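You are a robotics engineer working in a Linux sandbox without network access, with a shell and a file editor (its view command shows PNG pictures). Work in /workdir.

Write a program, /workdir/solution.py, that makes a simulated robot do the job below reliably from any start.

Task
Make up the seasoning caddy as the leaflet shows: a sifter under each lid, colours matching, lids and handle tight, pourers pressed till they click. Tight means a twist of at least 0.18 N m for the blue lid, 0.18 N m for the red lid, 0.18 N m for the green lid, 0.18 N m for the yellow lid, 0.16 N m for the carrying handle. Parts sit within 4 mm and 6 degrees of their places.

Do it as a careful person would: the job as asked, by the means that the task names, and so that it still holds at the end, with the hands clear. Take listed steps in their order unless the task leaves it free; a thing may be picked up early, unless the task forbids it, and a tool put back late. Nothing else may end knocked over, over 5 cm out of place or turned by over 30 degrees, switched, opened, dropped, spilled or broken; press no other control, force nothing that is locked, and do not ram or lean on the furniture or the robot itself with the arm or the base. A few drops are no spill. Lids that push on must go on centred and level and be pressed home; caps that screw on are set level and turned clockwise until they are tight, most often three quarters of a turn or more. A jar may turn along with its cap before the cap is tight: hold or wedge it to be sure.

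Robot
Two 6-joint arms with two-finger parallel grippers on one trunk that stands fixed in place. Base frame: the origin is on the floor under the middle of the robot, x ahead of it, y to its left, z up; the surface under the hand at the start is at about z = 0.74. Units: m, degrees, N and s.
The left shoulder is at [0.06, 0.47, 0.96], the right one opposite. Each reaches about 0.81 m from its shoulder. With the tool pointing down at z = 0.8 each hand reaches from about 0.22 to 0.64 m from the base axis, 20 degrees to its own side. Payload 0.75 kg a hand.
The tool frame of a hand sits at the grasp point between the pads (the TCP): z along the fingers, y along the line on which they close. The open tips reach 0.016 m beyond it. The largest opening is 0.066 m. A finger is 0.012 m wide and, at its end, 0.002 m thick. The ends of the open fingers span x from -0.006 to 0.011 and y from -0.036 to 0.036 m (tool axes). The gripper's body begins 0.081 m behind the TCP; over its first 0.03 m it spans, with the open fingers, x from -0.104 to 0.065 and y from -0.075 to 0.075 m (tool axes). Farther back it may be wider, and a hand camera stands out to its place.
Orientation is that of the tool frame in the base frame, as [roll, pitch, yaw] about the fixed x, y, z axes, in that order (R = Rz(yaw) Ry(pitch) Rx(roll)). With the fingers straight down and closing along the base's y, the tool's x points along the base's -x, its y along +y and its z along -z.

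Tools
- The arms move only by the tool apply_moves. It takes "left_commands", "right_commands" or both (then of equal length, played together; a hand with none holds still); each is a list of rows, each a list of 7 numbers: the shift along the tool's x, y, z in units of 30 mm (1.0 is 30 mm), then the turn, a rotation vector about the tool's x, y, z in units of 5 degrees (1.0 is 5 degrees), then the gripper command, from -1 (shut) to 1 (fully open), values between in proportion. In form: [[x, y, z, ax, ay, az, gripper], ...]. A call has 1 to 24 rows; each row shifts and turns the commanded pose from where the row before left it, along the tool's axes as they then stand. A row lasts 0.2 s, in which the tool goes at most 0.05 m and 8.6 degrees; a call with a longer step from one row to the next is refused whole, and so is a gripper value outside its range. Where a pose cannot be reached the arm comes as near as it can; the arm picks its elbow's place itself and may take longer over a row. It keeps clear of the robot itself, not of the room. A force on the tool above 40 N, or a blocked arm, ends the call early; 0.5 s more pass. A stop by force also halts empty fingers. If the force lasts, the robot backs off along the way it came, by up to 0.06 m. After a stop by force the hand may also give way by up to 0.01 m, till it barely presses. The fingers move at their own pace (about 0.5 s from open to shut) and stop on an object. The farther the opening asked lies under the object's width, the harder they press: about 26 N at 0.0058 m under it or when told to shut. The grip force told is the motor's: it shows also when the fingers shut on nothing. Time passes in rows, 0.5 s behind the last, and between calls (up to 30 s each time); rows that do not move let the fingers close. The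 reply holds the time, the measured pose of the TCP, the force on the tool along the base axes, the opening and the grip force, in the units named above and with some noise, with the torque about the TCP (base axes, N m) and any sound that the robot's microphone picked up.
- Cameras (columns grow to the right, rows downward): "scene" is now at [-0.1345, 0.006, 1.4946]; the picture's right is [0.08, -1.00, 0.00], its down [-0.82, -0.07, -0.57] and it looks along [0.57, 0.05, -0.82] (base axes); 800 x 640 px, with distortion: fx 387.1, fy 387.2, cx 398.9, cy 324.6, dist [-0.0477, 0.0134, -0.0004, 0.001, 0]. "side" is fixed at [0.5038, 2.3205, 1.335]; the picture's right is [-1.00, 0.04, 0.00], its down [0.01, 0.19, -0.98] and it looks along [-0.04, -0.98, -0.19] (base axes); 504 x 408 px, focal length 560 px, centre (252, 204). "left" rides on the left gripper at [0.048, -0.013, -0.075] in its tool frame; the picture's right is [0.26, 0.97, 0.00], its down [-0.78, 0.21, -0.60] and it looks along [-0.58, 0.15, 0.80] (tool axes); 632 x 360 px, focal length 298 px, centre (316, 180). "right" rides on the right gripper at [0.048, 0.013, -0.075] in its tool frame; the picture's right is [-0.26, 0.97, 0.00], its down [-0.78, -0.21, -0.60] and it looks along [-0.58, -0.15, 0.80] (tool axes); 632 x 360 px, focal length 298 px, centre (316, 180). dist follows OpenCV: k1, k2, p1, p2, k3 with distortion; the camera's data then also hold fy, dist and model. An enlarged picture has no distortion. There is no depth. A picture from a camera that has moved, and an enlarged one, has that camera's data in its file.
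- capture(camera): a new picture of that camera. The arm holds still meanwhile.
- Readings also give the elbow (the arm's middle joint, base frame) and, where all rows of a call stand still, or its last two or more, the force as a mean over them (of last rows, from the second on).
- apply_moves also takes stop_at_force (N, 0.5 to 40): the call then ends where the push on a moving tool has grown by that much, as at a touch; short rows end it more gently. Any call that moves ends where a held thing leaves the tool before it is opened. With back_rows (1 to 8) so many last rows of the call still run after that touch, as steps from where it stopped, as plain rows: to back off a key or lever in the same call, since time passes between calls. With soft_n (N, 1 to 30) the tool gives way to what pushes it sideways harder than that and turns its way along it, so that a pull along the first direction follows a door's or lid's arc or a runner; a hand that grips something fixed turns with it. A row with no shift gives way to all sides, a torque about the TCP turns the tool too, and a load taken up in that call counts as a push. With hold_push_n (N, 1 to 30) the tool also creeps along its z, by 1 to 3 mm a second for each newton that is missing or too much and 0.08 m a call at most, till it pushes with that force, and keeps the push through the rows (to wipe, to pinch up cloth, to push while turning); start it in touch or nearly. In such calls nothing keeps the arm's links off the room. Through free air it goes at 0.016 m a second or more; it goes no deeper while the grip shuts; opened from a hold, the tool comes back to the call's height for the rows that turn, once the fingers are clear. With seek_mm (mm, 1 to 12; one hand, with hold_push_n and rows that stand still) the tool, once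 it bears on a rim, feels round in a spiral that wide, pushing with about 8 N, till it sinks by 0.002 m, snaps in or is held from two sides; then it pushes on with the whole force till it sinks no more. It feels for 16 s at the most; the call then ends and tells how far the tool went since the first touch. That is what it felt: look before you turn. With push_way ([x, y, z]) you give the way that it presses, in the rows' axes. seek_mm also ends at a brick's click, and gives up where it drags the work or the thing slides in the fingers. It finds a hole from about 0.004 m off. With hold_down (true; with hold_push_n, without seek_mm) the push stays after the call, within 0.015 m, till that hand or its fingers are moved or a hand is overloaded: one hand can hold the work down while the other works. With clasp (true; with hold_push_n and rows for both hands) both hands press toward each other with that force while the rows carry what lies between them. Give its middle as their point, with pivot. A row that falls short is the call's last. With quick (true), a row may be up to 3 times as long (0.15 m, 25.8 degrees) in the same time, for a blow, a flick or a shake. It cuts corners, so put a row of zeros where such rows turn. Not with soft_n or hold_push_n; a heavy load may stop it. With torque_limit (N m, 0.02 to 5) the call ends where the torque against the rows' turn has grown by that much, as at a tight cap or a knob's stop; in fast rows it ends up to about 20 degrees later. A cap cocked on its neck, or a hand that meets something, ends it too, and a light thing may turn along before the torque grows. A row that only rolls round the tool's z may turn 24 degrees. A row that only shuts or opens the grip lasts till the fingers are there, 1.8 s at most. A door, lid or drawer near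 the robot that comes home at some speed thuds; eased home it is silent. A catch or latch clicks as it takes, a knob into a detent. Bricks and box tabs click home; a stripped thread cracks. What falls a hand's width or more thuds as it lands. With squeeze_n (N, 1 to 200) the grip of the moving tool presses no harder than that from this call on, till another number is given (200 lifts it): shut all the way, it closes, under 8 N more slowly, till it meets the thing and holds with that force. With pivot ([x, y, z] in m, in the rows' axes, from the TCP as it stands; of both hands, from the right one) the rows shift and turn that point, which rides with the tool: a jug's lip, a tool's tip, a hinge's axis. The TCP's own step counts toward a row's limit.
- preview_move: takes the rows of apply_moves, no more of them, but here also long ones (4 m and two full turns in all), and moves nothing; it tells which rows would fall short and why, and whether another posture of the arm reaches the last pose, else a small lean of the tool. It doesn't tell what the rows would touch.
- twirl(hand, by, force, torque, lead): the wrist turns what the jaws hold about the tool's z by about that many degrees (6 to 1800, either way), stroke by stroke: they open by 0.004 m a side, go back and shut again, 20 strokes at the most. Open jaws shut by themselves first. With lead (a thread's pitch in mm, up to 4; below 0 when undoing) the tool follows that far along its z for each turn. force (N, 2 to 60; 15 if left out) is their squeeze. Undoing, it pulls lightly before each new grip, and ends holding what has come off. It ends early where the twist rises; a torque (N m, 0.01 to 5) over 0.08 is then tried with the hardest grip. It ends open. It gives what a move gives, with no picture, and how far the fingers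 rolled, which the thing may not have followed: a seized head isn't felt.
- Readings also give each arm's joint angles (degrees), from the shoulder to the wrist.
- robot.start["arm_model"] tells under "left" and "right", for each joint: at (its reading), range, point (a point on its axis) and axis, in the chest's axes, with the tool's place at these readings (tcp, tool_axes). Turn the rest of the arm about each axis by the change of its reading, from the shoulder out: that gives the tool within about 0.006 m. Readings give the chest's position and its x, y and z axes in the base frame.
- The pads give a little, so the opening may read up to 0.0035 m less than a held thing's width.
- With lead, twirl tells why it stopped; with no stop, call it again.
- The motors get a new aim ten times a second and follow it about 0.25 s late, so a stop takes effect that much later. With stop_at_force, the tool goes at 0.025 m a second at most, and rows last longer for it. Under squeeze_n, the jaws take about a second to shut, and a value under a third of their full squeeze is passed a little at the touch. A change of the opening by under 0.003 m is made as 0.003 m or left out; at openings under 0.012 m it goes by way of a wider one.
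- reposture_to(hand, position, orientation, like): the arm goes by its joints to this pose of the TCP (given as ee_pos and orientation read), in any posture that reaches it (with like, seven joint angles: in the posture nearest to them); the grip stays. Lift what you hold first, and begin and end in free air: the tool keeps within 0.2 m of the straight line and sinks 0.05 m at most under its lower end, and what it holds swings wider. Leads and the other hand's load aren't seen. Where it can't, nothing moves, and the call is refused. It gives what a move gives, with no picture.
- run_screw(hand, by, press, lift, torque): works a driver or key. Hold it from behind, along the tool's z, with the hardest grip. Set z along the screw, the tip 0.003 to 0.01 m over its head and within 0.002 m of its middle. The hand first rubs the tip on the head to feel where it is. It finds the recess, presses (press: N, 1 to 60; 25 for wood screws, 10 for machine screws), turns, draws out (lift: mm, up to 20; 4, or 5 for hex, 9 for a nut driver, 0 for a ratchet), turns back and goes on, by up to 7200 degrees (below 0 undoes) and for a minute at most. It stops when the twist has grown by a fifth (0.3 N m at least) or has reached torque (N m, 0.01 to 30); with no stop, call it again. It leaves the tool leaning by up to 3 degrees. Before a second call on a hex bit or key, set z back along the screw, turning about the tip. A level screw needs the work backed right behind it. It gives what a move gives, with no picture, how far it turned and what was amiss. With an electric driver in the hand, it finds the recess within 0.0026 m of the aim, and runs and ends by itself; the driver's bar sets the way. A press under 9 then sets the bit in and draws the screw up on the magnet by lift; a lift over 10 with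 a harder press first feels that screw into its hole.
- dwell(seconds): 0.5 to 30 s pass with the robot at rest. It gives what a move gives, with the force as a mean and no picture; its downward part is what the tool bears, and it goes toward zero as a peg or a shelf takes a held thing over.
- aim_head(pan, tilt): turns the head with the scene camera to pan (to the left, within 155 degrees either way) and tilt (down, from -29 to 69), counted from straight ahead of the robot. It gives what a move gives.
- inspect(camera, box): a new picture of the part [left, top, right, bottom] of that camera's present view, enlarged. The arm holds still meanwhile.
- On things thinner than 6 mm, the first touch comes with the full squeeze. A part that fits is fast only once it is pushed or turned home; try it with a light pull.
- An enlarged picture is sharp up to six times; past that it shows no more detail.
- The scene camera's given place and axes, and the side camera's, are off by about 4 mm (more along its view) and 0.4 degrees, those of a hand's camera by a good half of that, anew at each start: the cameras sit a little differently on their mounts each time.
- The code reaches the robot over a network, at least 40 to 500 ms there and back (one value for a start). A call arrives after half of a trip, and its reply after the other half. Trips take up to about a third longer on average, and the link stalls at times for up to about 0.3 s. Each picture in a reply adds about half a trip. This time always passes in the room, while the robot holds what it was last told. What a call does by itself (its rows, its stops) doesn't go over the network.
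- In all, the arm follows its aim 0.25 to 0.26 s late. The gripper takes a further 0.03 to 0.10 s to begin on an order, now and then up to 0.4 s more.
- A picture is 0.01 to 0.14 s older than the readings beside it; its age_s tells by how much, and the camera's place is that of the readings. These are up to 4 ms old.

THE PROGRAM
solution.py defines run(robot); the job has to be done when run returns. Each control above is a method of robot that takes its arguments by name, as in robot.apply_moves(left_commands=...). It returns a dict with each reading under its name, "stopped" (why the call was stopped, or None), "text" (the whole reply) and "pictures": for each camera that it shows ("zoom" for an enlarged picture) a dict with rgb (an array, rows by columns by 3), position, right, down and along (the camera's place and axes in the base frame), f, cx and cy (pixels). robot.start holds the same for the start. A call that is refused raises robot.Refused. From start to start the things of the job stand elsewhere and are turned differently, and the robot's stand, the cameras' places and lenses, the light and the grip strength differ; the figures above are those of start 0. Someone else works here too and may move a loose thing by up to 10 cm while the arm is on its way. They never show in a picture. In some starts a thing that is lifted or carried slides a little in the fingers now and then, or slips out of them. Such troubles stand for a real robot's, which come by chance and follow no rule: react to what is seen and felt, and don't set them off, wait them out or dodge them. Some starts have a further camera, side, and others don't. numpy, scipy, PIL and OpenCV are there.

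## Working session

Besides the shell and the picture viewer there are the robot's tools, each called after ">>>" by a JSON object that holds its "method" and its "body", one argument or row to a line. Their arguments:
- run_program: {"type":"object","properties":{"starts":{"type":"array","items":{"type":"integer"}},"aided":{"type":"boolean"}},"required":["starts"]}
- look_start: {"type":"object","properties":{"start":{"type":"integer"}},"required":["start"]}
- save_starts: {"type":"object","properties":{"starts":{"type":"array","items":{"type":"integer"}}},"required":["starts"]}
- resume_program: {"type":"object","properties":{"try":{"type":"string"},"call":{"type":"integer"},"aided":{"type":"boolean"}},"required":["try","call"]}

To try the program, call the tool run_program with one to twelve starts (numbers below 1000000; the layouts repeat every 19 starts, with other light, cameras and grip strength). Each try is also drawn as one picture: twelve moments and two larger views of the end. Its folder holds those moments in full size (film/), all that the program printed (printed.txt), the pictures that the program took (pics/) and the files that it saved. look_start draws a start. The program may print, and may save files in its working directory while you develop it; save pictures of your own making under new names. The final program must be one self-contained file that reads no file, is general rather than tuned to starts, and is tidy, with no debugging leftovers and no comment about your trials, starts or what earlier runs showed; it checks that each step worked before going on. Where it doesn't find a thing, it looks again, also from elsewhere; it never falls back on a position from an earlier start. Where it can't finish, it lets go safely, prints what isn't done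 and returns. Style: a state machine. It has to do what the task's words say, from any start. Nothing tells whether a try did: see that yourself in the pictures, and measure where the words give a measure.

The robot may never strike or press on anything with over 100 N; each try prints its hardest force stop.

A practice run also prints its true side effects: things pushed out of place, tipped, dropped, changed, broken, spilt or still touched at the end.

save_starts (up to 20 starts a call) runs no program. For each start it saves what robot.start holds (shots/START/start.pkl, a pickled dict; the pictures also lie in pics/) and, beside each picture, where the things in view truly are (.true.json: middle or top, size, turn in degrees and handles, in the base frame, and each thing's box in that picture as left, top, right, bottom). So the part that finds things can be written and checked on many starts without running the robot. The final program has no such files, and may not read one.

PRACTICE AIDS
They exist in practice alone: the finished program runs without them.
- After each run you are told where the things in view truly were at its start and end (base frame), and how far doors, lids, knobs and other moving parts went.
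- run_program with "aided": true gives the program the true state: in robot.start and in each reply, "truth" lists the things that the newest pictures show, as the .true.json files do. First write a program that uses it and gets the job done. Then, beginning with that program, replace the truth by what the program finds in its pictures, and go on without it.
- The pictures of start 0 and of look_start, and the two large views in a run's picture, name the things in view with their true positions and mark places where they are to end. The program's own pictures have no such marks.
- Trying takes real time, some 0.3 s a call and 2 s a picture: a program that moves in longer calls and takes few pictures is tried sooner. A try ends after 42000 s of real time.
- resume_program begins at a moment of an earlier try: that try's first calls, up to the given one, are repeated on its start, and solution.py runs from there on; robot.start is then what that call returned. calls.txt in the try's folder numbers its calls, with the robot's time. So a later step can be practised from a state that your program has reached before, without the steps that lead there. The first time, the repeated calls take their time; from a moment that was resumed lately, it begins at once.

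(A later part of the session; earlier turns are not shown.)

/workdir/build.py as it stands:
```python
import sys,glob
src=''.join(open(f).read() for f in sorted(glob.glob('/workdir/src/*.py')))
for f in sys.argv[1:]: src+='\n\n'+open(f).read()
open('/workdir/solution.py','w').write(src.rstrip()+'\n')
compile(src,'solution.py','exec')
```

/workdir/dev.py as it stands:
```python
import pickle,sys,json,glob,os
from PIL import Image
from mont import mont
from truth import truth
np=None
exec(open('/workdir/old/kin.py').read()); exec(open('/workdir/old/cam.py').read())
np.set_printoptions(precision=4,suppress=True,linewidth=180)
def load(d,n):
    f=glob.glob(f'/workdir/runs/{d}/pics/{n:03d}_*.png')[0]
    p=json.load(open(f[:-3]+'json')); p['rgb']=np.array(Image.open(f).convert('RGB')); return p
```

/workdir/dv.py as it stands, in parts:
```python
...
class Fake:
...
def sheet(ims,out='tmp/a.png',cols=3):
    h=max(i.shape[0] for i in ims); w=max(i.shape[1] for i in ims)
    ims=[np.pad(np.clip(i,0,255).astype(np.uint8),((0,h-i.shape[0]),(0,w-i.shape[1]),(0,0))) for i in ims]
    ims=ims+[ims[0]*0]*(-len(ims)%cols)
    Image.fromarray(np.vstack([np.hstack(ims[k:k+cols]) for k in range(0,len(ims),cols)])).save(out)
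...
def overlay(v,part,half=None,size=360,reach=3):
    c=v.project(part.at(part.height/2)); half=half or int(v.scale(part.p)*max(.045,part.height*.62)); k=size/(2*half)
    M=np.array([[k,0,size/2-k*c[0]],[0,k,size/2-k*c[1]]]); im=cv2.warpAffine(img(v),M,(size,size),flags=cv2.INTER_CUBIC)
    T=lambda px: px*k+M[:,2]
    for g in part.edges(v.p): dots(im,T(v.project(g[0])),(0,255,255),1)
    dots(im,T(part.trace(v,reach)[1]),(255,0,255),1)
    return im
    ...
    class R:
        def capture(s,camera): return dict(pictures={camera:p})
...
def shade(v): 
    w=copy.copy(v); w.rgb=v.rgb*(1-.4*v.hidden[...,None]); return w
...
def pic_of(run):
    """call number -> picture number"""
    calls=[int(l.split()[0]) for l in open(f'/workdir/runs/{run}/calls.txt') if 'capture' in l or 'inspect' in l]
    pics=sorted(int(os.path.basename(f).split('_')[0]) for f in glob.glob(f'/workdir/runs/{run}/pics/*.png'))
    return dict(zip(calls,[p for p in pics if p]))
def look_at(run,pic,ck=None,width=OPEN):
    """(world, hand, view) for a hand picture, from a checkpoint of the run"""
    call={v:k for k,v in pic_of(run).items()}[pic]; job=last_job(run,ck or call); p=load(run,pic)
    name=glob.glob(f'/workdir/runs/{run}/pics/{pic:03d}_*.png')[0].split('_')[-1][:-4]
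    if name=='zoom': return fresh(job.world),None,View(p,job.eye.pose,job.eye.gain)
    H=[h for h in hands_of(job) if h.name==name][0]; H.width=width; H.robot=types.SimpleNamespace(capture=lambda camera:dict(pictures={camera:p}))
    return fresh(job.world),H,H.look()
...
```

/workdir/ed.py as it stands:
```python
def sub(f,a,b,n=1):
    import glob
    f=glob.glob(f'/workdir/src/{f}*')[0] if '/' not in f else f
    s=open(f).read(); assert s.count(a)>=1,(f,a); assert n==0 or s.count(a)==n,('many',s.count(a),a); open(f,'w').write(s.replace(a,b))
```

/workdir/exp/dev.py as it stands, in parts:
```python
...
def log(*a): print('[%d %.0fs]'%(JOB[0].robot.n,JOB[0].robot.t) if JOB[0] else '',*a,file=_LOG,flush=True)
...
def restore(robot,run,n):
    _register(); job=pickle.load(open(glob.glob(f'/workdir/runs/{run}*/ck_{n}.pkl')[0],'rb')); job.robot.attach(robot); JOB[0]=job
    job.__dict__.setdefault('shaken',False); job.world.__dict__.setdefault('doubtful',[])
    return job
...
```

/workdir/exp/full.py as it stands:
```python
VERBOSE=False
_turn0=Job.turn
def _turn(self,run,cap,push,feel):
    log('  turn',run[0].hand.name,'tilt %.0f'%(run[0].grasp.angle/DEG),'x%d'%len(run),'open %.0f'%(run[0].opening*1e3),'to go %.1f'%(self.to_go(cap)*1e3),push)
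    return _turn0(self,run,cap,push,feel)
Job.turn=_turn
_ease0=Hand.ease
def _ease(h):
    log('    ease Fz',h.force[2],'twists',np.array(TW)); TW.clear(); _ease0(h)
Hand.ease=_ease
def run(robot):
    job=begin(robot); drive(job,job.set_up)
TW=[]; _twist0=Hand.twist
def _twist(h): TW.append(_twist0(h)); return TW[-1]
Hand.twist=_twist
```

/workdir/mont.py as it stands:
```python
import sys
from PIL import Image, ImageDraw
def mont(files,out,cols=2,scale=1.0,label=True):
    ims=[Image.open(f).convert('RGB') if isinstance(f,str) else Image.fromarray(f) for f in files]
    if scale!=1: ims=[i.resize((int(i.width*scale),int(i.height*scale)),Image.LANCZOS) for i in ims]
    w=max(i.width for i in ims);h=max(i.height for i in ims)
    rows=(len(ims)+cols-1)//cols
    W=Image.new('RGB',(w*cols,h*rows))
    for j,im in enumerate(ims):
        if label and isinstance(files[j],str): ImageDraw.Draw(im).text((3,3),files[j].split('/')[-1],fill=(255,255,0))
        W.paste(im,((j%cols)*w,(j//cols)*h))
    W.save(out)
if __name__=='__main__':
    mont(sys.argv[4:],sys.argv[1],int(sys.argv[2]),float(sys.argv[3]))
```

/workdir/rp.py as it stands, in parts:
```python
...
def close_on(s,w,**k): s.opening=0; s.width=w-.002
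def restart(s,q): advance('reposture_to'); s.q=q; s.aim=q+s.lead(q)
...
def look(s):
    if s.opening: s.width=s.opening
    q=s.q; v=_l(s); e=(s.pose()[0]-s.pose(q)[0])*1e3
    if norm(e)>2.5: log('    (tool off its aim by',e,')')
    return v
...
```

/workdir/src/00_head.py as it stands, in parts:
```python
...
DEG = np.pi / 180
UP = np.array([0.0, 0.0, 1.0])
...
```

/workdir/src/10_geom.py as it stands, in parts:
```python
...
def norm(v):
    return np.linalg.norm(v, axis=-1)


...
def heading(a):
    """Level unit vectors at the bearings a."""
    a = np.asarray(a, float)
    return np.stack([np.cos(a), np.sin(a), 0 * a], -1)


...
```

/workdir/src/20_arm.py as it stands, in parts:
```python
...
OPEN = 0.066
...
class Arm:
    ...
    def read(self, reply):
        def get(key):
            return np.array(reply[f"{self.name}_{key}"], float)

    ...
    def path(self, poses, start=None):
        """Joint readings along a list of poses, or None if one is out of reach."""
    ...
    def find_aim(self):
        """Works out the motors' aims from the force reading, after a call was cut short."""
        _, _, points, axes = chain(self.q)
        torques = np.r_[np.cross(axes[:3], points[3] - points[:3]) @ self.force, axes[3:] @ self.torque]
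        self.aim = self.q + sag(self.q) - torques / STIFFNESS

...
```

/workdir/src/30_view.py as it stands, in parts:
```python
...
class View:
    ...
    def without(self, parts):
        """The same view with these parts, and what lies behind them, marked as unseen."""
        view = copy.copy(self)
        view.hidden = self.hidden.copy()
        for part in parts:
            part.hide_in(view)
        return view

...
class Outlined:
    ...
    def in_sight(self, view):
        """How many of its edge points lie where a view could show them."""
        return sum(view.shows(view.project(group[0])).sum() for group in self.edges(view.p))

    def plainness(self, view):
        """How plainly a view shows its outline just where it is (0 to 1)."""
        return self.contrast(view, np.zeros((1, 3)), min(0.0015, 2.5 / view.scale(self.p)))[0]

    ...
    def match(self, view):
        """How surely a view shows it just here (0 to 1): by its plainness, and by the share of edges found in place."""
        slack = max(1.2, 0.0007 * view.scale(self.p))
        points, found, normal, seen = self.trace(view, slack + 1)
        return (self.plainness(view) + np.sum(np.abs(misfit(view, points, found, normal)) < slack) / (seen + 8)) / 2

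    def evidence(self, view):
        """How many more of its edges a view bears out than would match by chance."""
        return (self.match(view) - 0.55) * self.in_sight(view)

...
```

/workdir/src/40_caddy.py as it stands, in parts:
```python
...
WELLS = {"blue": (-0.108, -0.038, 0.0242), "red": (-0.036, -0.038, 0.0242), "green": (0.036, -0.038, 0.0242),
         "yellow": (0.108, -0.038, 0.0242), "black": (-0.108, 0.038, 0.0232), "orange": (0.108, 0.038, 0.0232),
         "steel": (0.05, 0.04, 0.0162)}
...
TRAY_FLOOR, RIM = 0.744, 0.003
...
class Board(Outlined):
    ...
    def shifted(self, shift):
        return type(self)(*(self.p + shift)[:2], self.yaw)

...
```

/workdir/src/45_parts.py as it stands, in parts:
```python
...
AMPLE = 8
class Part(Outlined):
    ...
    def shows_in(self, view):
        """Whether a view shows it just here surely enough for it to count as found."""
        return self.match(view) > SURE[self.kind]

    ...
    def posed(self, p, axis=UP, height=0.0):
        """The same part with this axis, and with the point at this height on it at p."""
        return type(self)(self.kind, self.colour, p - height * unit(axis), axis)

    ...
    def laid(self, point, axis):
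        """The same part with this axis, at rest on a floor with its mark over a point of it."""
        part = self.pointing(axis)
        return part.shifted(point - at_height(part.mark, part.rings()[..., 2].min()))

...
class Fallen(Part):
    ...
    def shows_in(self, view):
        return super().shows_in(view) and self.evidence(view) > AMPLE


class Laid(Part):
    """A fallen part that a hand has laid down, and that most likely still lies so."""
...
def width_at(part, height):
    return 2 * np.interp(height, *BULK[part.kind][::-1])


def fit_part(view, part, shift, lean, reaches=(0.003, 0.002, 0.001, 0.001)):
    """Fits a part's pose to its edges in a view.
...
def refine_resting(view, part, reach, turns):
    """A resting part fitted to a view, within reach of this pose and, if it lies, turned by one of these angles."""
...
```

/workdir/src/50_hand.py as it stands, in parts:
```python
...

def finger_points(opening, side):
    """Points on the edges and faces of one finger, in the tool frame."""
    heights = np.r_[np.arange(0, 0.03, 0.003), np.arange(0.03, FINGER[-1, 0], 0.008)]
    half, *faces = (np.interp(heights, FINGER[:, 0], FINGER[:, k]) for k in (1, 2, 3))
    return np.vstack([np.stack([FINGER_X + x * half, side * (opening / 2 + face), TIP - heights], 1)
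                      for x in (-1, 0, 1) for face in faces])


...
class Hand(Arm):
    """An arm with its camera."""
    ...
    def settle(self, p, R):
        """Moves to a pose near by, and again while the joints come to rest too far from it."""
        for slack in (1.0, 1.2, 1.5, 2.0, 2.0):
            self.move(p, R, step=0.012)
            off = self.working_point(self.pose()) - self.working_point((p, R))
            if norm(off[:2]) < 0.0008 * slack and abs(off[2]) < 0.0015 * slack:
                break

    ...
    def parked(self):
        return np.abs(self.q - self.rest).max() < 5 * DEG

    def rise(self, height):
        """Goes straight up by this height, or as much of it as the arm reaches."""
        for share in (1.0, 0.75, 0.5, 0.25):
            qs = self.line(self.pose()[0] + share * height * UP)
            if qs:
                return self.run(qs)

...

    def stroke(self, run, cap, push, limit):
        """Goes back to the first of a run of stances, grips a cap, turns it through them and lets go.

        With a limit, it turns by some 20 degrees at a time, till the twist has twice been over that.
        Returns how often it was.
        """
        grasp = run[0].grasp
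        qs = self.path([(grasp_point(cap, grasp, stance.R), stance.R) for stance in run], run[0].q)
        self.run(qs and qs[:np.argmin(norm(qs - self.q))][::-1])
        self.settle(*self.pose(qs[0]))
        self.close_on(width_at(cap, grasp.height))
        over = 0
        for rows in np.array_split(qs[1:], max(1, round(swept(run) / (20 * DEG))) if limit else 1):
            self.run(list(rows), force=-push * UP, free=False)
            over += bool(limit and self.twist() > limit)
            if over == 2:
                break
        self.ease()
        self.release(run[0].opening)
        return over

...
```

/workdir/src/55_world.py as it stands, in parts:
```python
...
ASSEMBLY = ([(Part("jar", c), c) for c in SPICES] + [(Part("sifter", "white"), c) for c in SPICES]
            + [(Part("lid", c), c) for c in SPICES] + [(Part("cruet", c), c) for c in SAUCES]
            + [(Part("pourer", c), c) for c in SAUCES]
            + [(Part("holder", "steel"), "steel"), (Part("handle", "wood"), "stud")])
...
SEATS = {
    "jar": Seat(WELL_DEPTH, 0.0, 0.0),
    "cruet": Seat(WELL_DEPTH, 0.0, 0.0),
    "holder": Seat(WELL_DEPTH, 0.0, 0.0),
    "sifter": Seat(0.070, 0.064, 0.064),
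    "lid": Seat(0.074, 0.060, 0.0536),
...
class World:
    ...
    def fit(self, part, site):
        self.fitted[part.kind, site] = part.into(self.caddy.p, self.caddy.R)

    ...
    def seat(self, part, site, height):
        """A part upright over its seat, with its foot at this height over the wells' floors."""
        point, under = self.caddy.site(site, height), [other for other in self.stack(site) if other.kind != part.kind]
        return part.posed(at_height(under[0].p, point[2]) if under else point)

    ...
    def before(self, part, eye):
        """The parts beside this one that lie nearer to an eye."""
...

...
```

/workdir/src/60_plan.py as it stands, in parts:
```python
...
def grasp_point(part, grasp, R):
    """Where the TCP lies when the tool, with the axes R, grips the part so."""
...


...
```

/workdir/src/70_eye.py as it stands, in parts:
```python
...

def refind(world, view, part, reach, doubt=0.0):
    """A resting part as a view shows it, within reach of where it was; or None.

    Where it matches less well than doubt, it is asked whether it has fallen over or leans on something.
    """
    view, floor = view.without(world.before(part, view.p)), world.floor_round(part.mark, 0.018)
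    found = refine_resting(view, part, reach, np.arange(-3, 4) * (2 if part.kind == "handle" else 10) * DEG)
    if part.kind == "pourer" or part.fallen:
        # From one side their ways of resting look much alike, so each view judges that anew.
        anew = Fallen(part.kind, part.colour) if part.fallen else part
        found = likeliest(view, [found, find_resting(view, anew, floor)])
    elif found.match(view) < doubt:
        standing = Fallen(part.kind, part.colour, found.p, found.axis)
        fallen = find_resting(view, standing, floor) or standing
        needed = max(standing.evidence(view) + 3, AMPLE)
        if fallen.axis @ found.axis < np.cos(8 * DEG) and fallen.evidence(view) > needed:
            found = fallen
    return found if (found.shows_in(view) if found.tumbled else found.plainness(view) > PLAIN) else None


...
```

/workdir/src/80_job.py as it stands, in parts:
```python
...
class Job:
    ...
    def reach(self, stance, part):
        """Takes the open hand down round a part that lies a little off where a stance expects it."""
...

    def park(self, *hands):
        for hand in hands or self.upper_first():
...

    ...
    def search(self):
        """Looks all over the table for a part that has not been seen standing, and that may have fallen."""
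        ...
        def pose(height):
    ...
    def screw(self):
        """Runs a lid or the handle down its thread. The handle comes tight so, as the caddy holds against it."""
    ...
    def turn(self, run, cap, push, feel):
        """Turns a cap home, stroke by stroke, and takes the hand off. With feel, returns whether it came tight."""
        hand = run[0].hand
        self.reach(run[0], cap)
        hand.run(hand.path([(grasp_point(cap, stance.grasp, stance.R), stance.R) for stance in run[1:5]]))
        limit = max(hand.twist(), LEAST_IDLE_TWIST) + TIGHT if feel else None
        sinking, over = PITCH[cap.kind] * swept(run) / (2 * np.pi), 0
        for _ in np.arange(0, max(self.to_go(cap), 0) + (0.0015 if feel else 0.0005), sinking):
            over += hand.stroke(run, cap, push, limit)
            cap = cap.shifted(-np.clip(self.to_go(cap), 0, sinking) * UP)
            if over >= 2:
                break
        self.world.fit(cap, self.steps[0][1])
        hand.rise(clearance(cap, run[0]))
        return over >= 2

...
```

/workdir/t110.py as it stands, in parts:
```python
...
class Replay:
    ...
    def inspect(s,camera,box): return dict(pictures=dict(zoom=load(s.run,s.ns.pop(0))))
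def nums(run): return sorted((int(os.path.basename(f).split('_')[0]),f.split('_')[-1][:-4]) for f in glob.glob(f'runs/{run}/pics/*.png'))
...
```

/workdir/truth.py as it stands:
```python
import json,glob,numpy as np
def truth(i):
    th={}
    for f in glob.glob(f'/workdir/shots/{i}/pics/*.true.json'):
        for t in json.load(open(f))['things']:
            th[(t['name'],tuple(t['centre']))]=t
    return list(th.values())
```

View /workdir/tmp/a.png

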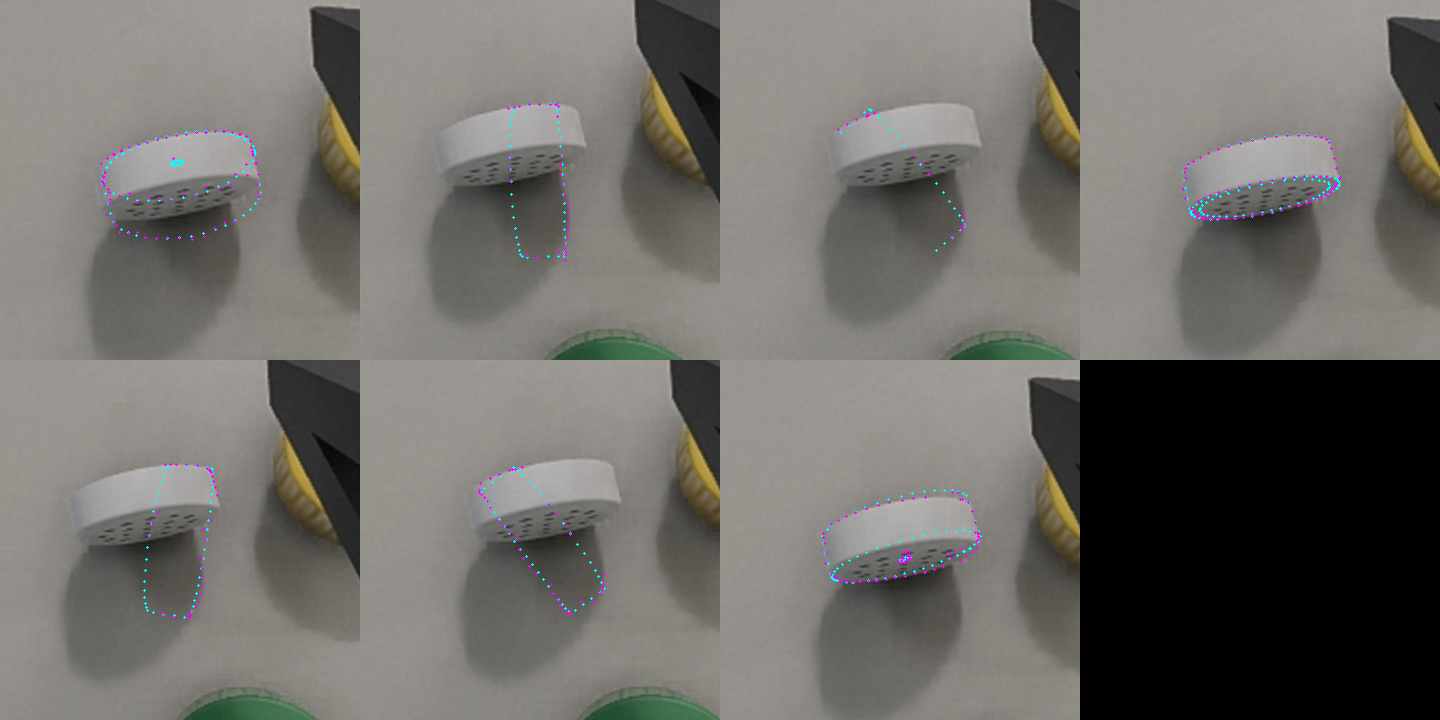

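```bash
cd /workdir && ls runs/069_start109/pics/*.png | xargs -n1 basename | sed 's/.png//' | sort -n | awk -F_ '$1>=336 && $1<=560' | tr '\n' ' '; cat > t119.py <<'E'
from dv import *
from t110 import nums
run='069_start109'; ims=[]
for n,k in nums(run):
    if 490<n<530 and k=='zoom':
        w,h,v=look_at(run,n); w.loose=[p for p in w.loose if p.kind!='sifter']
        l=Laid('sifter','white').laid(np.array([.492,-.283,TRAY_FLOOR]),heading(300*DEG))
        if l.in_sight(v)<5: continue
        r=refine_resting(v,l,.006,np.arange(-3,4)*10*DEG); f=refind(w,v,l,.006)
        print(n,r.middle*1e3,r.axis,r.match(v),r.plainness(v),r.evidence(v),type(f).__name__,f and (f.axis,f.evidence(v))); ims+=[overlay(v,r),overlay(v,f or l)]
sheet(ims,cols=4)
E
python3 t119.py
```

```text
336_right 340_right 346_left 353_right 363_zoom 364_zoom 365_zoom 368_left 373_zoom 374_zoom 377_right 380_right 389_right 391_right 398_right 402_right 407_zoom 408_zoom 411_right 428_right 439_zoom 440_zoom 443_right 459_right 469_zoom 470_zoom 473_right 481_zoom 482_zoom 483_zoom 486_left 490_zoom 491_zoom 495_right 498_right 505_right 516_zoom 517_zoom 519_right 527_zoom 528_zoom 529_zoom 530_zoom 531_zoom 532_zoom 536_left 540_zoom 541_zoom 544_left 552_zoom 553_zoom 554_zoom 555_zoom 557_zoom 558_zoom 516 [ 486.8  -280.15  762.63] [ 0.54 -0.84  0.02] 0.7931434024440194 0.8308911214348014 31.851785720166532 Laid (array([ 0.54, -0.84,  0.02]), np.float64(31.851785720166532))
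528 [ 486.81 -280.16  762.64] [ 0.54 -0.84  0.01] 0.8046807599647727 0.8395773472676751 33.36317955538522 Laid (array([ 0.54, -0.84,  0.01]), np.float64(33.36317955538522))
```

View /workdir/tmp/a.png

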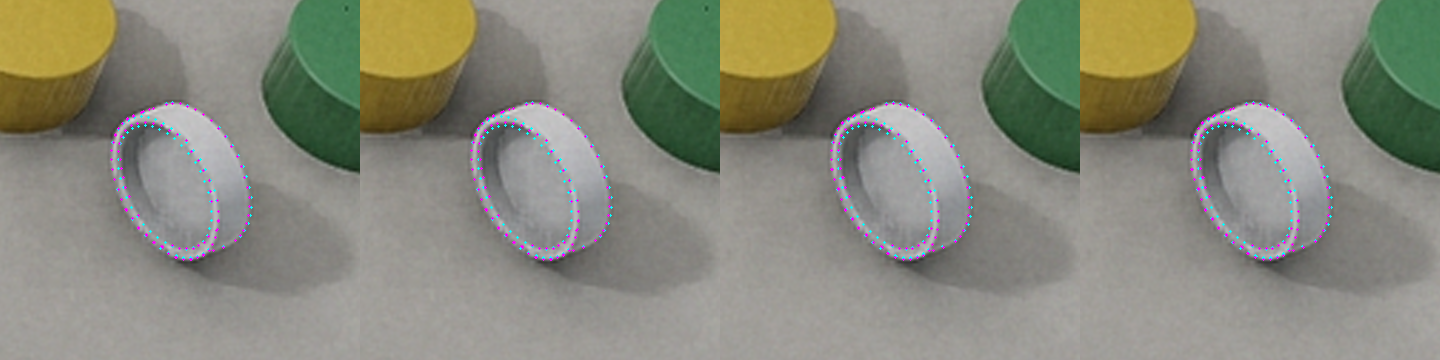

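```bash
cd /workdir && awk '$1>=640 && $1<=800 && $4!="apply_moves"' runs/069_start97/calls.txt | tr '\n' ';'; cat > exp/e30.py <<'E'
VERBOSE=False
def rebuild(robot,run,ck,done,yellow=None):
    job=restore(robot,run,ck); w=job.world
    for h in job.hands: h.held=None; h.opening=OPEN; h.read(robot.start); h.find_aim()
    w.loose=[p for p in w.loose if p.kind not in('lid',)]
    for p,s in ASSEMBLY[8:12]: w.fit(w.seat(p,s,SEATS['lid'].rest if s==yellow else SEATS['lid'].home),s)
    job.steps=list(ASSEMBLY[done:])
    return job
def pepper(job,tag):
    T=job.robot.capture(camera='scene').get('truth') or []
    log(tag,*['%s %s %s'%(t['name'],np.array(t['centre'])*1e3,t['tilt']) for t in T if any(n in t['name'] for n in('pepper','green lid','yellow lid'))])
def run(robot):
    job=rebuild(robot,'069_start97',402,11,'yellow')
    for h in job.hands:
        if not h.parked(): h.rise(.05); job.park(h)
        h.restart(h.rest)
    _rel=Hand.release; _close=Hand.close_on
    def release(h,o): pepper(job,'turned'); _rel(h,o); pepper(job,'opened'); h.look()
    def close(h,w,**k): pepper(job,'back  '); _close(h,w,**k)
    Hand.release=release; Hand.close_on=close
    job.screw()
E
python3 build.py exp/dev.py exp/full.py exp/e30.py; pgrep -fa rp.py | head
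```

```text
651 1130.7 s reposture_to;656 1136.0 s capture;659 1145.4 s reposture_to;660 1145.5 s inspect;661 1145.6 s inspect;663 1151.1 s capture;670 1160.5 s capture;672 1161.6 s capture;680 1168.4 s capture;683 1171.5 s capture;685 1172.7 s capture;690 1177.1 s capture;694 1181.7 s capture;697 1191.1 s reposture_to;700 1199.7 s capture;771 1320.0 s capture;774 1333.2 s reposture_to;777 1341.3 s capture;785 1355.9 s capture;8128 xargs -P2 -I{} sh -c OMP_NUM_THREADS=1 python3 rp.py {} > tmp/rp_{}.txt 2>&1
8132 sh -c OMP_NUM_THREADS=1 python3 rp.py 067_start85 > tmp/rp_067_start85.txt 2>&1
8196 sh -c OMP_NUM_THREADS=1 python3 rp.py 067_start86 > tmp/rp_067_start86.txt 2>&1
```

>>> {"method": "resume_program", "body": {
  "try": "069_start97",
  "call": 697,
  "aided": true
}}

```text
start 97: the program ran to its end; ended at 1314 s after 102 calls; force stops 0; side effects: none; picture: runs/072_start97/film.png
truly, at the start (base frame, m): bamboo caddy middle [0.433, 0.011, 0.761], turned -126.0 degrees; salt jar middle [0.493, 0.253, 0.779], turned 91.0 degrees; sifter middle [0.399, -0.226, 0.749], turned -88.0 degrees; chilli jar middle [0.388, 0.426, 0.779], turned 3.0 degrees; sifter middle [0.423, -0.285, 0.749], turned 62.0 degrees; pepper jar middle [0.379, 0.357, 0.779], turned -59.0 degrees; sifter middle [0.416, -0.348, 0.749], turned -107.0 degrees; cumin jar middle [0.493, 0.371, 0.779], turned -79.0 degrees; sifter middle [0.405, -0.424, 0.749], turned -88.0 degrees; soy cruet middle [0.576, 0.325, 0.796], turned -91.0 degrees; vinegar cruet middle [0.577, 0.41, 0.796], turned -91.0 degrees; toothpick holder middle [0.597, 0.269, 0.774], turned 163.0 degrees; blue lid middle [0.49, -0.237, 0.755], turned -88.0 degrees; red lid middle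 [0.6, -0.304, 0.755], turned 50.0 degrees; green lid middle [0.495, -0.407, 0.755], turned -88.0 degrees; yellow lid middle [0.522, -0.339, 0.755], turned 15.0 degrees
truly, at the end (base frame, m): bamboo caddy middle [0.397, 0.068, 0.761], turned -13.0 degrees; salt jar middle [0.285, 0.056, 0.787], turned 144.0 degrees; chilli jar middle [0.355, 0.04, 0.787], turned 124.0 degrees; pepper jar middle [0.425, 0.022, 0.787], turned -46.0 degrees; cumin jar middle [0.495, 0.006, 0.787], turned 54.0 degrees; soy cruet middle [0.576, 0.325, 0.796], turned -91.0 degrees; vinegar cruet middle [0.577, 0.41, 0.796], turned -91.0 degrees; toothpick holder middle [0.597, 0.269, 0.774], turned 163.0 degrees; blue lid middle [0.285, 0.056, 0.818], turned 33.0 degrees; red lid middle [0.355, 0.04, 0.818], turned 160.0 degrees; green lid middle [0.425, 0.022, 0.818], turned -8.0 degrees; yellow lid middle [0.495, 0.006, 0.818], turned -143.0 degrees; black pourer middle [0.382, 0.258, 0.757], turned -48.0 degrees; carrying handle middle [0.603, -0.226, 0.759], turned -42.0 degrees; leaflet middle [0.772, 0.055, 0.873], turned -94.0 degrees; parts tray middle [0.486, 0.326, 0.745], turned -91.0 degrees
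```

```bash
cd /workdir && cut -c1-190 runs/072_start97/dev.log | grep -v ease | sed 's/yellow lid.*//' | head -50; cat > t120.py <<'E'
from dv import *
for run,ns in (('069_start97',[pic_of('069_start97')[700]]),):
    for n in ns:
        w,h,v=look_at(run,n,402); p,R=h.pose(); print(run,n,p,'tilt',np.arccos(-R[2,2])/DEG,h.q/DEG)
E
python3 t120.py
```

```text
[407 1202s]   seated 
[407 1202s]   turn left tilt 30 x16 open 63 to go 6.9 9.0
[416 1210s] back   pepper jar [426.  21. 787.] 0 green lid [426.  21. 818.] 0 
[420 1216s] turned pepper jar [426.  21. 787.] 0 green lid [426.  21. 818.] 0 
[422 1217s] opened pepper jar [426.  21. 787.] 0 green lid [426.  21. 818.] 0 
[427 1223s] back   pepper jar [426.  21. 787.] 0 green lid [426.  21. 818.] 0 
[431 1229s] turned pepper jar [426.  21. 787.] 0 green lid [426.  21. 818.] 0 
[433 1230s] opened pepper jar [426.  21. 787.] 0 green lid [426.  21. 818.] 0 
[437 1234s] back   pepper jar [426.  21. 787.] 0 green lid [426.  21. 818.] 0 
[441 1240s] turned pepper jar [426.  21. 787.] 0 green lid [426.  21. 818.] 0 
[443 1242s] opened pepper jar [426.  21. 787.] 0 green lid [426.  21. 818.] 0 
[447 1246s] back   pepper jar [426.  21. 787.] 0 green lid [426.  21. 818.] 0 
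[451 1252s] turned pepper jar [426.  21. 787.] 0 green lid [426.  21. 818.] 0 
[453 1253s] opened pepper jar [426.  21. 787.] 0 green lid [426.  21. 818.] 0 
[459 1260s] back   pepper jar [426.  20. 787.] 0 green lid [426.  20. 818.] 0 
[463 1266s] turned pepper jar [426.  20. 787.] 0 green lid [426.  20. 818.] 0 
[465 1267s] opened pepper jar [426.  20. 787.] 0 green lid [426.  20. 818.] 0 
[469 1271s] back   pepper jar [426.  20. 787.] 0 green lid [426.  20. 818.] 0 
[473 1277s] turned pepper jar [426.  20. 787.] 0 green lid [426.  20. 818.] 0 
[475 1278s] opened pepper jar [426.  20. 787.] 0 green lid [426.  20. 818.] 0 
[483 1286s] back   pepper jar [426.  20. 787.] 0 green lid [426.  20. 818.] 0 
[487 1292s] turned pepper jar [426.  21. 787.] 0 green lid [426.  21. 818.] 0 
[489 1293s] opened pepper jar [426.  21. 787.] 0 green lid [426.  21. 818.] 0 
[493 1298s] back   pepper jar [426.  21. 787.] 0 green lid [426.  21. 818.] 0 
[497 1304s] turned pepper jar [425.  22. 787.] 0 green lid [425.  22. 818.] 0 
[499 1305s] opened pepper jar [425.  22. 787.] 0 green lid [425.  22. 818.] 0 
[504 1314s]   caddy hand True [-1.73  1.05  0.08] [395.68  71.91 347.18]
[504 1314s]   seated 
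069_start97 754 [0.46 0.01 0.87] tilt 30.101401491151893 [-58.96  49.58  52.79  29.76  64.06 -78.36]
```

```bash
cd /workdir && cat > solution.py <<'E'
def run(robot):
    for c in ("left",): robot.capture(camera=c)
    r=robot.inspect(camera="scene",box=[300,280,560,490])
    print([(t['name'],t['centre'],t['tilt']) for t in r['truth'] if 'pepper' in t['name'] or 'green' in t['name']])
E
```

```text
(no output)
```

>>> {"method": "resume_program", "body": {
  "try": "069_start97",
  "call": 735,
  "aided": true
}}

```text
start 97: the program ran to its end; ended at 1257 s after 2 calls; force stops 0; side effects: caddy lid3 is still touched; picture: runs/073_start97/film.png
truly, at the start (base frame, m): bamboo caddy middle [0.433, 0.011, 0.761], turned -126.0 degrees; salt jar middle [0.493, 0.253, 0.779], turned 91.0 degrees; sifter middle [0.399, -0.226, 0.749], turned -88.0 degrees; chilli jar middle [0.388, 0.426, 0.779], turned 3.0 degrees; sifter middle [0.423, -0.285, 0.749], turned 62.0 degrees; pepper jar middle [0.379, 0.357, 0.779], turned -59.0 degrees; sifter middle [0.416, -0.348, 0.749], turned -107.0 degrees; cumin jar middle [0.493, 0.371, 0.779], turned -79.0 degrees; sifter middle [0.405, -0.424, 0.749], turned -88.0 degrees; soy cruet middle [0.576, 0.325, 0.796], turned -91.0 degrees; vinegar cruet middle [0.577, 0.41, 0.796], turned -91.0 degrees; toothpick holder middle [0.597, 0.269, 0.774], turned 163.0 degrees; blue lid middle [0.49, -0.237, 0.755], turned -88.0 degrees; red lid middle [0.6, -0.304, 0.755], turned 50.0 degrees; green lid middle [0.495, -0.407, 0.755], turned -88.0 degrees; yellow lid middle [0.522, -0.339, 0.755], turned 15.0 degrees
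truly, at the end (base frame, m): bamboo caddy middle [0.399, 0.067, 0.761], turned -13.0 degrees; salt jar middle [0.286, 0.055, 0.787], turned 144.0 degrees; chilli jar middle [0.356, 0.039, 0.787], turned 124.0 degrees; pepper jar middle [0.426, 0.02, 0.787], turned -46.0 degrees; cumin jar middle [0.495, 0.007, 0.787], turned -139.0 degrees; soy cruet middle [0.576, 0.325, 0.796], turned -91.0 degrees; vinegar cruet middle [0.577, 0.41, 0.796], turned -91.0 degrees; toothpick holder middle [0.597, 0.269, 0.774], turned 163.0 degrees; blue lid middle [0.286, 0.055, 0.818], turned 33.0 degrees; red lid middle [0.356, 0.039, 0.818], turned 160.0 degrees; green lid middle [0.426, 0.02, 0.818], turned -7.0 degrees; yellow lid middle [0.495, 0.007, 0.821], turned -56.0 degrees; black pourer middle [0.382, 0.258, 0.757], turned -48.0 degrees; orange pourer middle [0.466, 0.305, 0.757], turned -20.0 degrees; carrying handle middle [0.603, -0.226, 0.759], turned -42.0 degrees; leaflet middle [0.772, 0.055, 0.873], turned -94.0 degrees
[('pepper jar', [0.426, 0.02, 0.787], 0), ('green lid', [0.426, 0.02, 0.818], 0)]
```

>>> {"method": "resume_program", "body": {
  "try": "069_start97",
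  "call": 766,
  "aided": true
}}

```text
start 97: the program ran to its end; ended at 1310 s after 2 calls; force stops 0; side effects: caddy lid3 is still touched; picture: runs/074_start97/film.png
truly, at the start (base frame, m): bamboo caddy middle [0.433, 0.011, 0.761], turned -126.0 degrees; salt jar middle [0.493, 0.253, 0.779], turned 91.0 degrees; sifter middle [0.399, -0.226, 0.749], turned -88.0 degrees; chilli jar middle [0.388, 0.426, 0.779], turned 3.0 degrees; sifter middle [0.423, -0.285, 0.749], turned 62.0 degrees; pepper jar middle [0.379, 0.357, 0.779], turned -59.0 degrees; sifter middle [0.416, -0.348, 0.749], turned -107.0 degrees; cumin jar middle [0.493, 0.371, 0.779], turned -79.0 degrees; sifter middle [0.405, -0.424, 0.749], turned -88.0 degrees; soy cruet middle [0.576, 0.325, 0.796], turned -91.0 degrees; vinegar cruet middle [0.577, 0.41, 0.796], turned -91.0 degrees; toothpick holder middle [0.597, 0.269, 0.774], turned 163.0 degrees; blue lid middle [0.49, -0.237, 0.755], turned -88.0 degrees; red lid middle [0.6, -0.304, 0.755], turned 50.0 degrees; green lid middle [0.495, -0.407, 0.755], turned -88.0 degrees; yellow lid middle [0.522, -0.339, 0.755], turned 15.0 degrees
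truly, at the end (base frame, m): bamboo caddy middle [0.398, 0.068, 0.761], turned -13.0 degrees; salt jar middle [0.286, 0.055, 0.787], turned 144.0 degrees; chilli jar middle [0.356, 0.04, 0.787], turned 124.0 degrees; pepper jar middle [0.422, 0.016, 0.792], turned -42.0 degrees; cumin jar middle [0.494, 0.007, 0.787], turned -56.0 degrees; soy cruet middle [0.576, 0.325, 0.796], turned -91.0 degrees; vinegar cruet middle [0.577, 0.41, 0.796], turned -91.0 degrees; toothpick holder middle [0.597, 0.269, 0.774], turned 163.0 degrees; blue lid middle [0.286, 0.055, 0.818], turned 33.0 degrees; red lid middle [0.356, 0.04, 0.818], turned 160.0 degrees; green lid middle [0.419, 0.006, 0.821], turned -5.0 degrees; yellow lid middle [0.494, 0.007, 0.818], turned 106.0 degrees; black pourer middle [0.382, 0.258, 0.757], turned -48.0 degrees; orange pourer middle [0.466, 0.305, 0.757], turned -20.0 degrees; carrying handle middle [0.603, -0.226, 0.759], turned -42.0 degrees; leaflet middle [0.772, 0.055, 0.873], turned -94.0 degrees
[('pepper jar', [0.422, 0.016, 0.792], 19), ('green lid', [0.419, 0.006, 0.821], 19)]
```

```bash
cd /workdir && cat > tmp/e1.py <<'E'
from ed import sub
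sub('50','''        grasp = run[0].grasp
        qs = self.path([(grasp_point(cap, grasp, stance.R), stance.R) for stance in run], run[0].q)
        self.run(qs and qs[:np.argmin(norm(qs - self.q))][::-1])
        self.settle(*self.pose(qs[0]))
        self.close_on(width_at(cap, grasp.height))
''','''        qs, back = self.round(run, cap), self.round(run, cap.shifted(STROKE_LIFT))
        self.run(qs and back and back[np.argmin(norm(qs - self.q))::-1])
        self.settle(*self.pose(qs[0]))
        self.close_on(width_at(cap, run[0].grasp.height))
''')
sub('50','''    def stroke(self, run, cap, push, limit):''','''    def round(self, run, cap):
        """Joint readings for a run of stances round a cap; or None."""
        return self.path([(grasp_point(cap, stance.grasp, stance.R), stance.R) for stance in run], run[0].q)

    def stroke(self, run, cap, push, limit):''')
sub('50','''

def finger_points(''','''# Open fingers go round a cap this much higher, where they clear its neighbours.
STROKE_LIFT = 0.009 * UP


def finger_points(''')
sub('80','''        self.reach(run[0], cap)
        hand.run(hand.path([(grasp_point(cap, stance.grasp, stance.R), stance.R) for stance in run[1:5]]))
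''','''        self.reach(run[0], cap.shifted(STROKE_LIFT))
        hand.run(hand.round(run[1:5], cap.shifted(STROKE_LIFT)))
''')
sub('70','''def refind(''','''def find_leaning(world, view, site):
    """The parts at a site, from the lowest up, if a view shows them pushed aslant in their well; or None."""
    stack = world.stack(site)
    view, heights = view.without(world.before(stack[-1], view.p)), [part.p[2] - stack[0].p[2] for part in stack]
    # A part stays aslant only once its foot has got onto the well's rim.
    poses = [stack[-1].posed(stack[0].p - 0.004 * way + 0.007 * UP, UP + np.tan(19 * DEG) * way, -heights[-1])
             for way in heading(np.arange(0, 360, 15) * DEG)]
    upright, top = (fit_part(view, search(view, starts, 0.003, 0.0015), 0.001 * np.eye(3), DEG * np.eye(3))
                    for starts in (stack[-1:], poses))
    if top.shows_in(view) and top.evidence(view) > max(upright.evidence(view), 0) + AMPLE:
        return [part.posed(top.p, top.axis, heights[-1] - height) for part, height in zip(stack, heights)]
    return None


def refind(''')
E
PYTHONPATH=. python3 tmp/e1.py; sed -n 20,28p src/50_hand.py; pgrep -fa rp.py | head -3; for f in runs/06[789]*/dev.log; do echo $f $(tail -n 1 $f | cut -c1-70); done
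cat > t121.py <<'E'
from dv import *
import re
src=open('src/70_eye.py').read(); a=src.index('def find_leaning'); b=src.index('def refind')
exec(src[a:b].replace('    if top.shows_in','    G.append((upright,top,view))\n    if top.shows_in')); G=[]; ims=[]; S={}
for f in sorted(glob.glob('runs/%s/dev.log'%sys.argv[1])):
    run=f.split('/')[1]
    for l in open(f):
        if 'checkpoint fetch' not in l: continue
        n=int(l[1:].split()[0]); pic=pic_of(run).get(n)
        if not pic or not os.path.exists(f'runs/{run}/pics/{pic:03d}_zoom.png'): continue
        w,_,v=look_at(run,pic)
        for site in WELLS:
            if w.stack(site):
                r=find_leaning(w,v,site); u,t,view=G.pop(); S.setdefault(u.kind,[]).append((u.match(view),t.match(view),t.evidence(view)-max(u.evidence(view),0),u.in_sight(view)))
                if r: print(run,n,site,u,np.array(S[u.kind][-1])); ims+=[overlay(shade(view),u),overlay(shade(view),t)]
for k,v in S.items():
    v=np.array(v); print(k,len(v),'upright',np.percentile(v[:,0],[0,2,50]),'lean',np.percentile(v[:,1],[50,98,100]),'ev',np.percentile(v[:,2],[50,98,100]),'sight',np.percentile(v[:,3],[0,50]))
if ims: sheet(ims[:12],cols=4)
E
time python3 t121.py '06[789]*'
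```

```text
                  box((0.024, 0.066), (-0.026, 0.026), (-0.097, -0.071))])
# How far the parts that sit less firmly in the fingers are apt to slide along and across their axes, and to turn.
SLIDES = {"pourer": (0.004, 0.003, 4 * DEG), "handle": (0.004, 0.003, 4 * DEG), "lid": (0.004, 0.0012, 10 * DEG)}
# Open fingers go round a cap this much higher, where they clear its neighbours.
STROKE_LIFT = 0.009 * UP


def finger_points(opening, side):
    """Points on the edges and faces of one finger, in the tool frame."""
runs/067_start83/dev.log [221 413s] DIVERGED left pics/255_right.png
runs/067_start85/dev.log [1163 2506s] checkpoint finish clearing the hands 219MB
runs/067_start86/dev.log [1157 2350s] checkpoint finish clearing the hands 219MB
runs/067_start87/dev.log [194 345s] DIVERGED ('capture',) (195, 355.1, 'inspect')
runs/067_start88/dev.log [1169 2233s] checkpoint finish clearing the hands 218MB
runs/067_start89/dev.log [837 1573s] DIVERGED ('inspect',) (845, 1588.3, 'capture')
runs/068_start90/dev.log [280 550s] DIVERGED ('capture',) (281, 561.1, 'inspect')
runs/068_start91/dev.log [1094 2033s] checkpoint finish clearing the hands 218MB
runs/068_start92/dev.log [1124 2264s] checkpoint finish clearing the hands 213MB
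runs/068_start94/dev.log [263 471s] DIVERGED right pics/298_left.png
runs/068_start95/dev.log [644 1224s] DIVERGED ('inspect',) (646, 1228.8, 'capture')
runs/068_start96/dev.log [1159 2269s] checkpoint finish clearing the hands 220MB
runs/069_start100/dev.log [900 1647s] DIVERGED ('inspect',) (911, 1657.8, 'capture')
runs/069_start109/dev.log [281 464s] move right err [ 0. 0. 20.25] F [ 0.7 -0.2 0.2] f
runs/069_start115/dev.log [1064 2130s] checkpoint finish clearing the hands 227MB
runs/069_start97/dev.log [500 843s] DIVERGED right pics/548_left.png
runs/069_start98/dev.log [232 422s] DIVERGED ('capture',) (233, 431.5, 'inspect')
runs/069_start99/dev.log [1112 2242s] checkpoint finish clearing the hands 218MB
jar 272 upright [0.54 0.56 0.69] lean [0.45 0.61 0.63] ev [-9.33 -4.36 -1.54] sight [36. 45.]
sifter 197 upright [0.79 0.89 0.94] lean [0.53 0.62 0.63] ev [-37.57 -26.28 -17.67] sight [90. 92.]
lid 303 upright [0.81 0.82 0.85] lean [0.37 0.43 0.45] ev [-50.81 -45.45 -44.48] sight [110. 113.]
cruet 41 upright [0.65 0.65 0.77] lean [0.52 0.59 0.59] ev [-12.53 -10.18 -10.15] sight [48. 50.]
pourer 46 upright [0.81 0.82 0.85] lean [0.36 0.44 0.45] ev [-39.07 -30.28 -29.68] sight [75. 79.]
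holder 11 upright [0.66 0.66 0.69] lean [0.42 0.48 0.48] ev [-31.11 -24.86 -24.64] sight [109. 109.]
real	1m57.178s
user	1m56.680s
sys	0m0.393s
```

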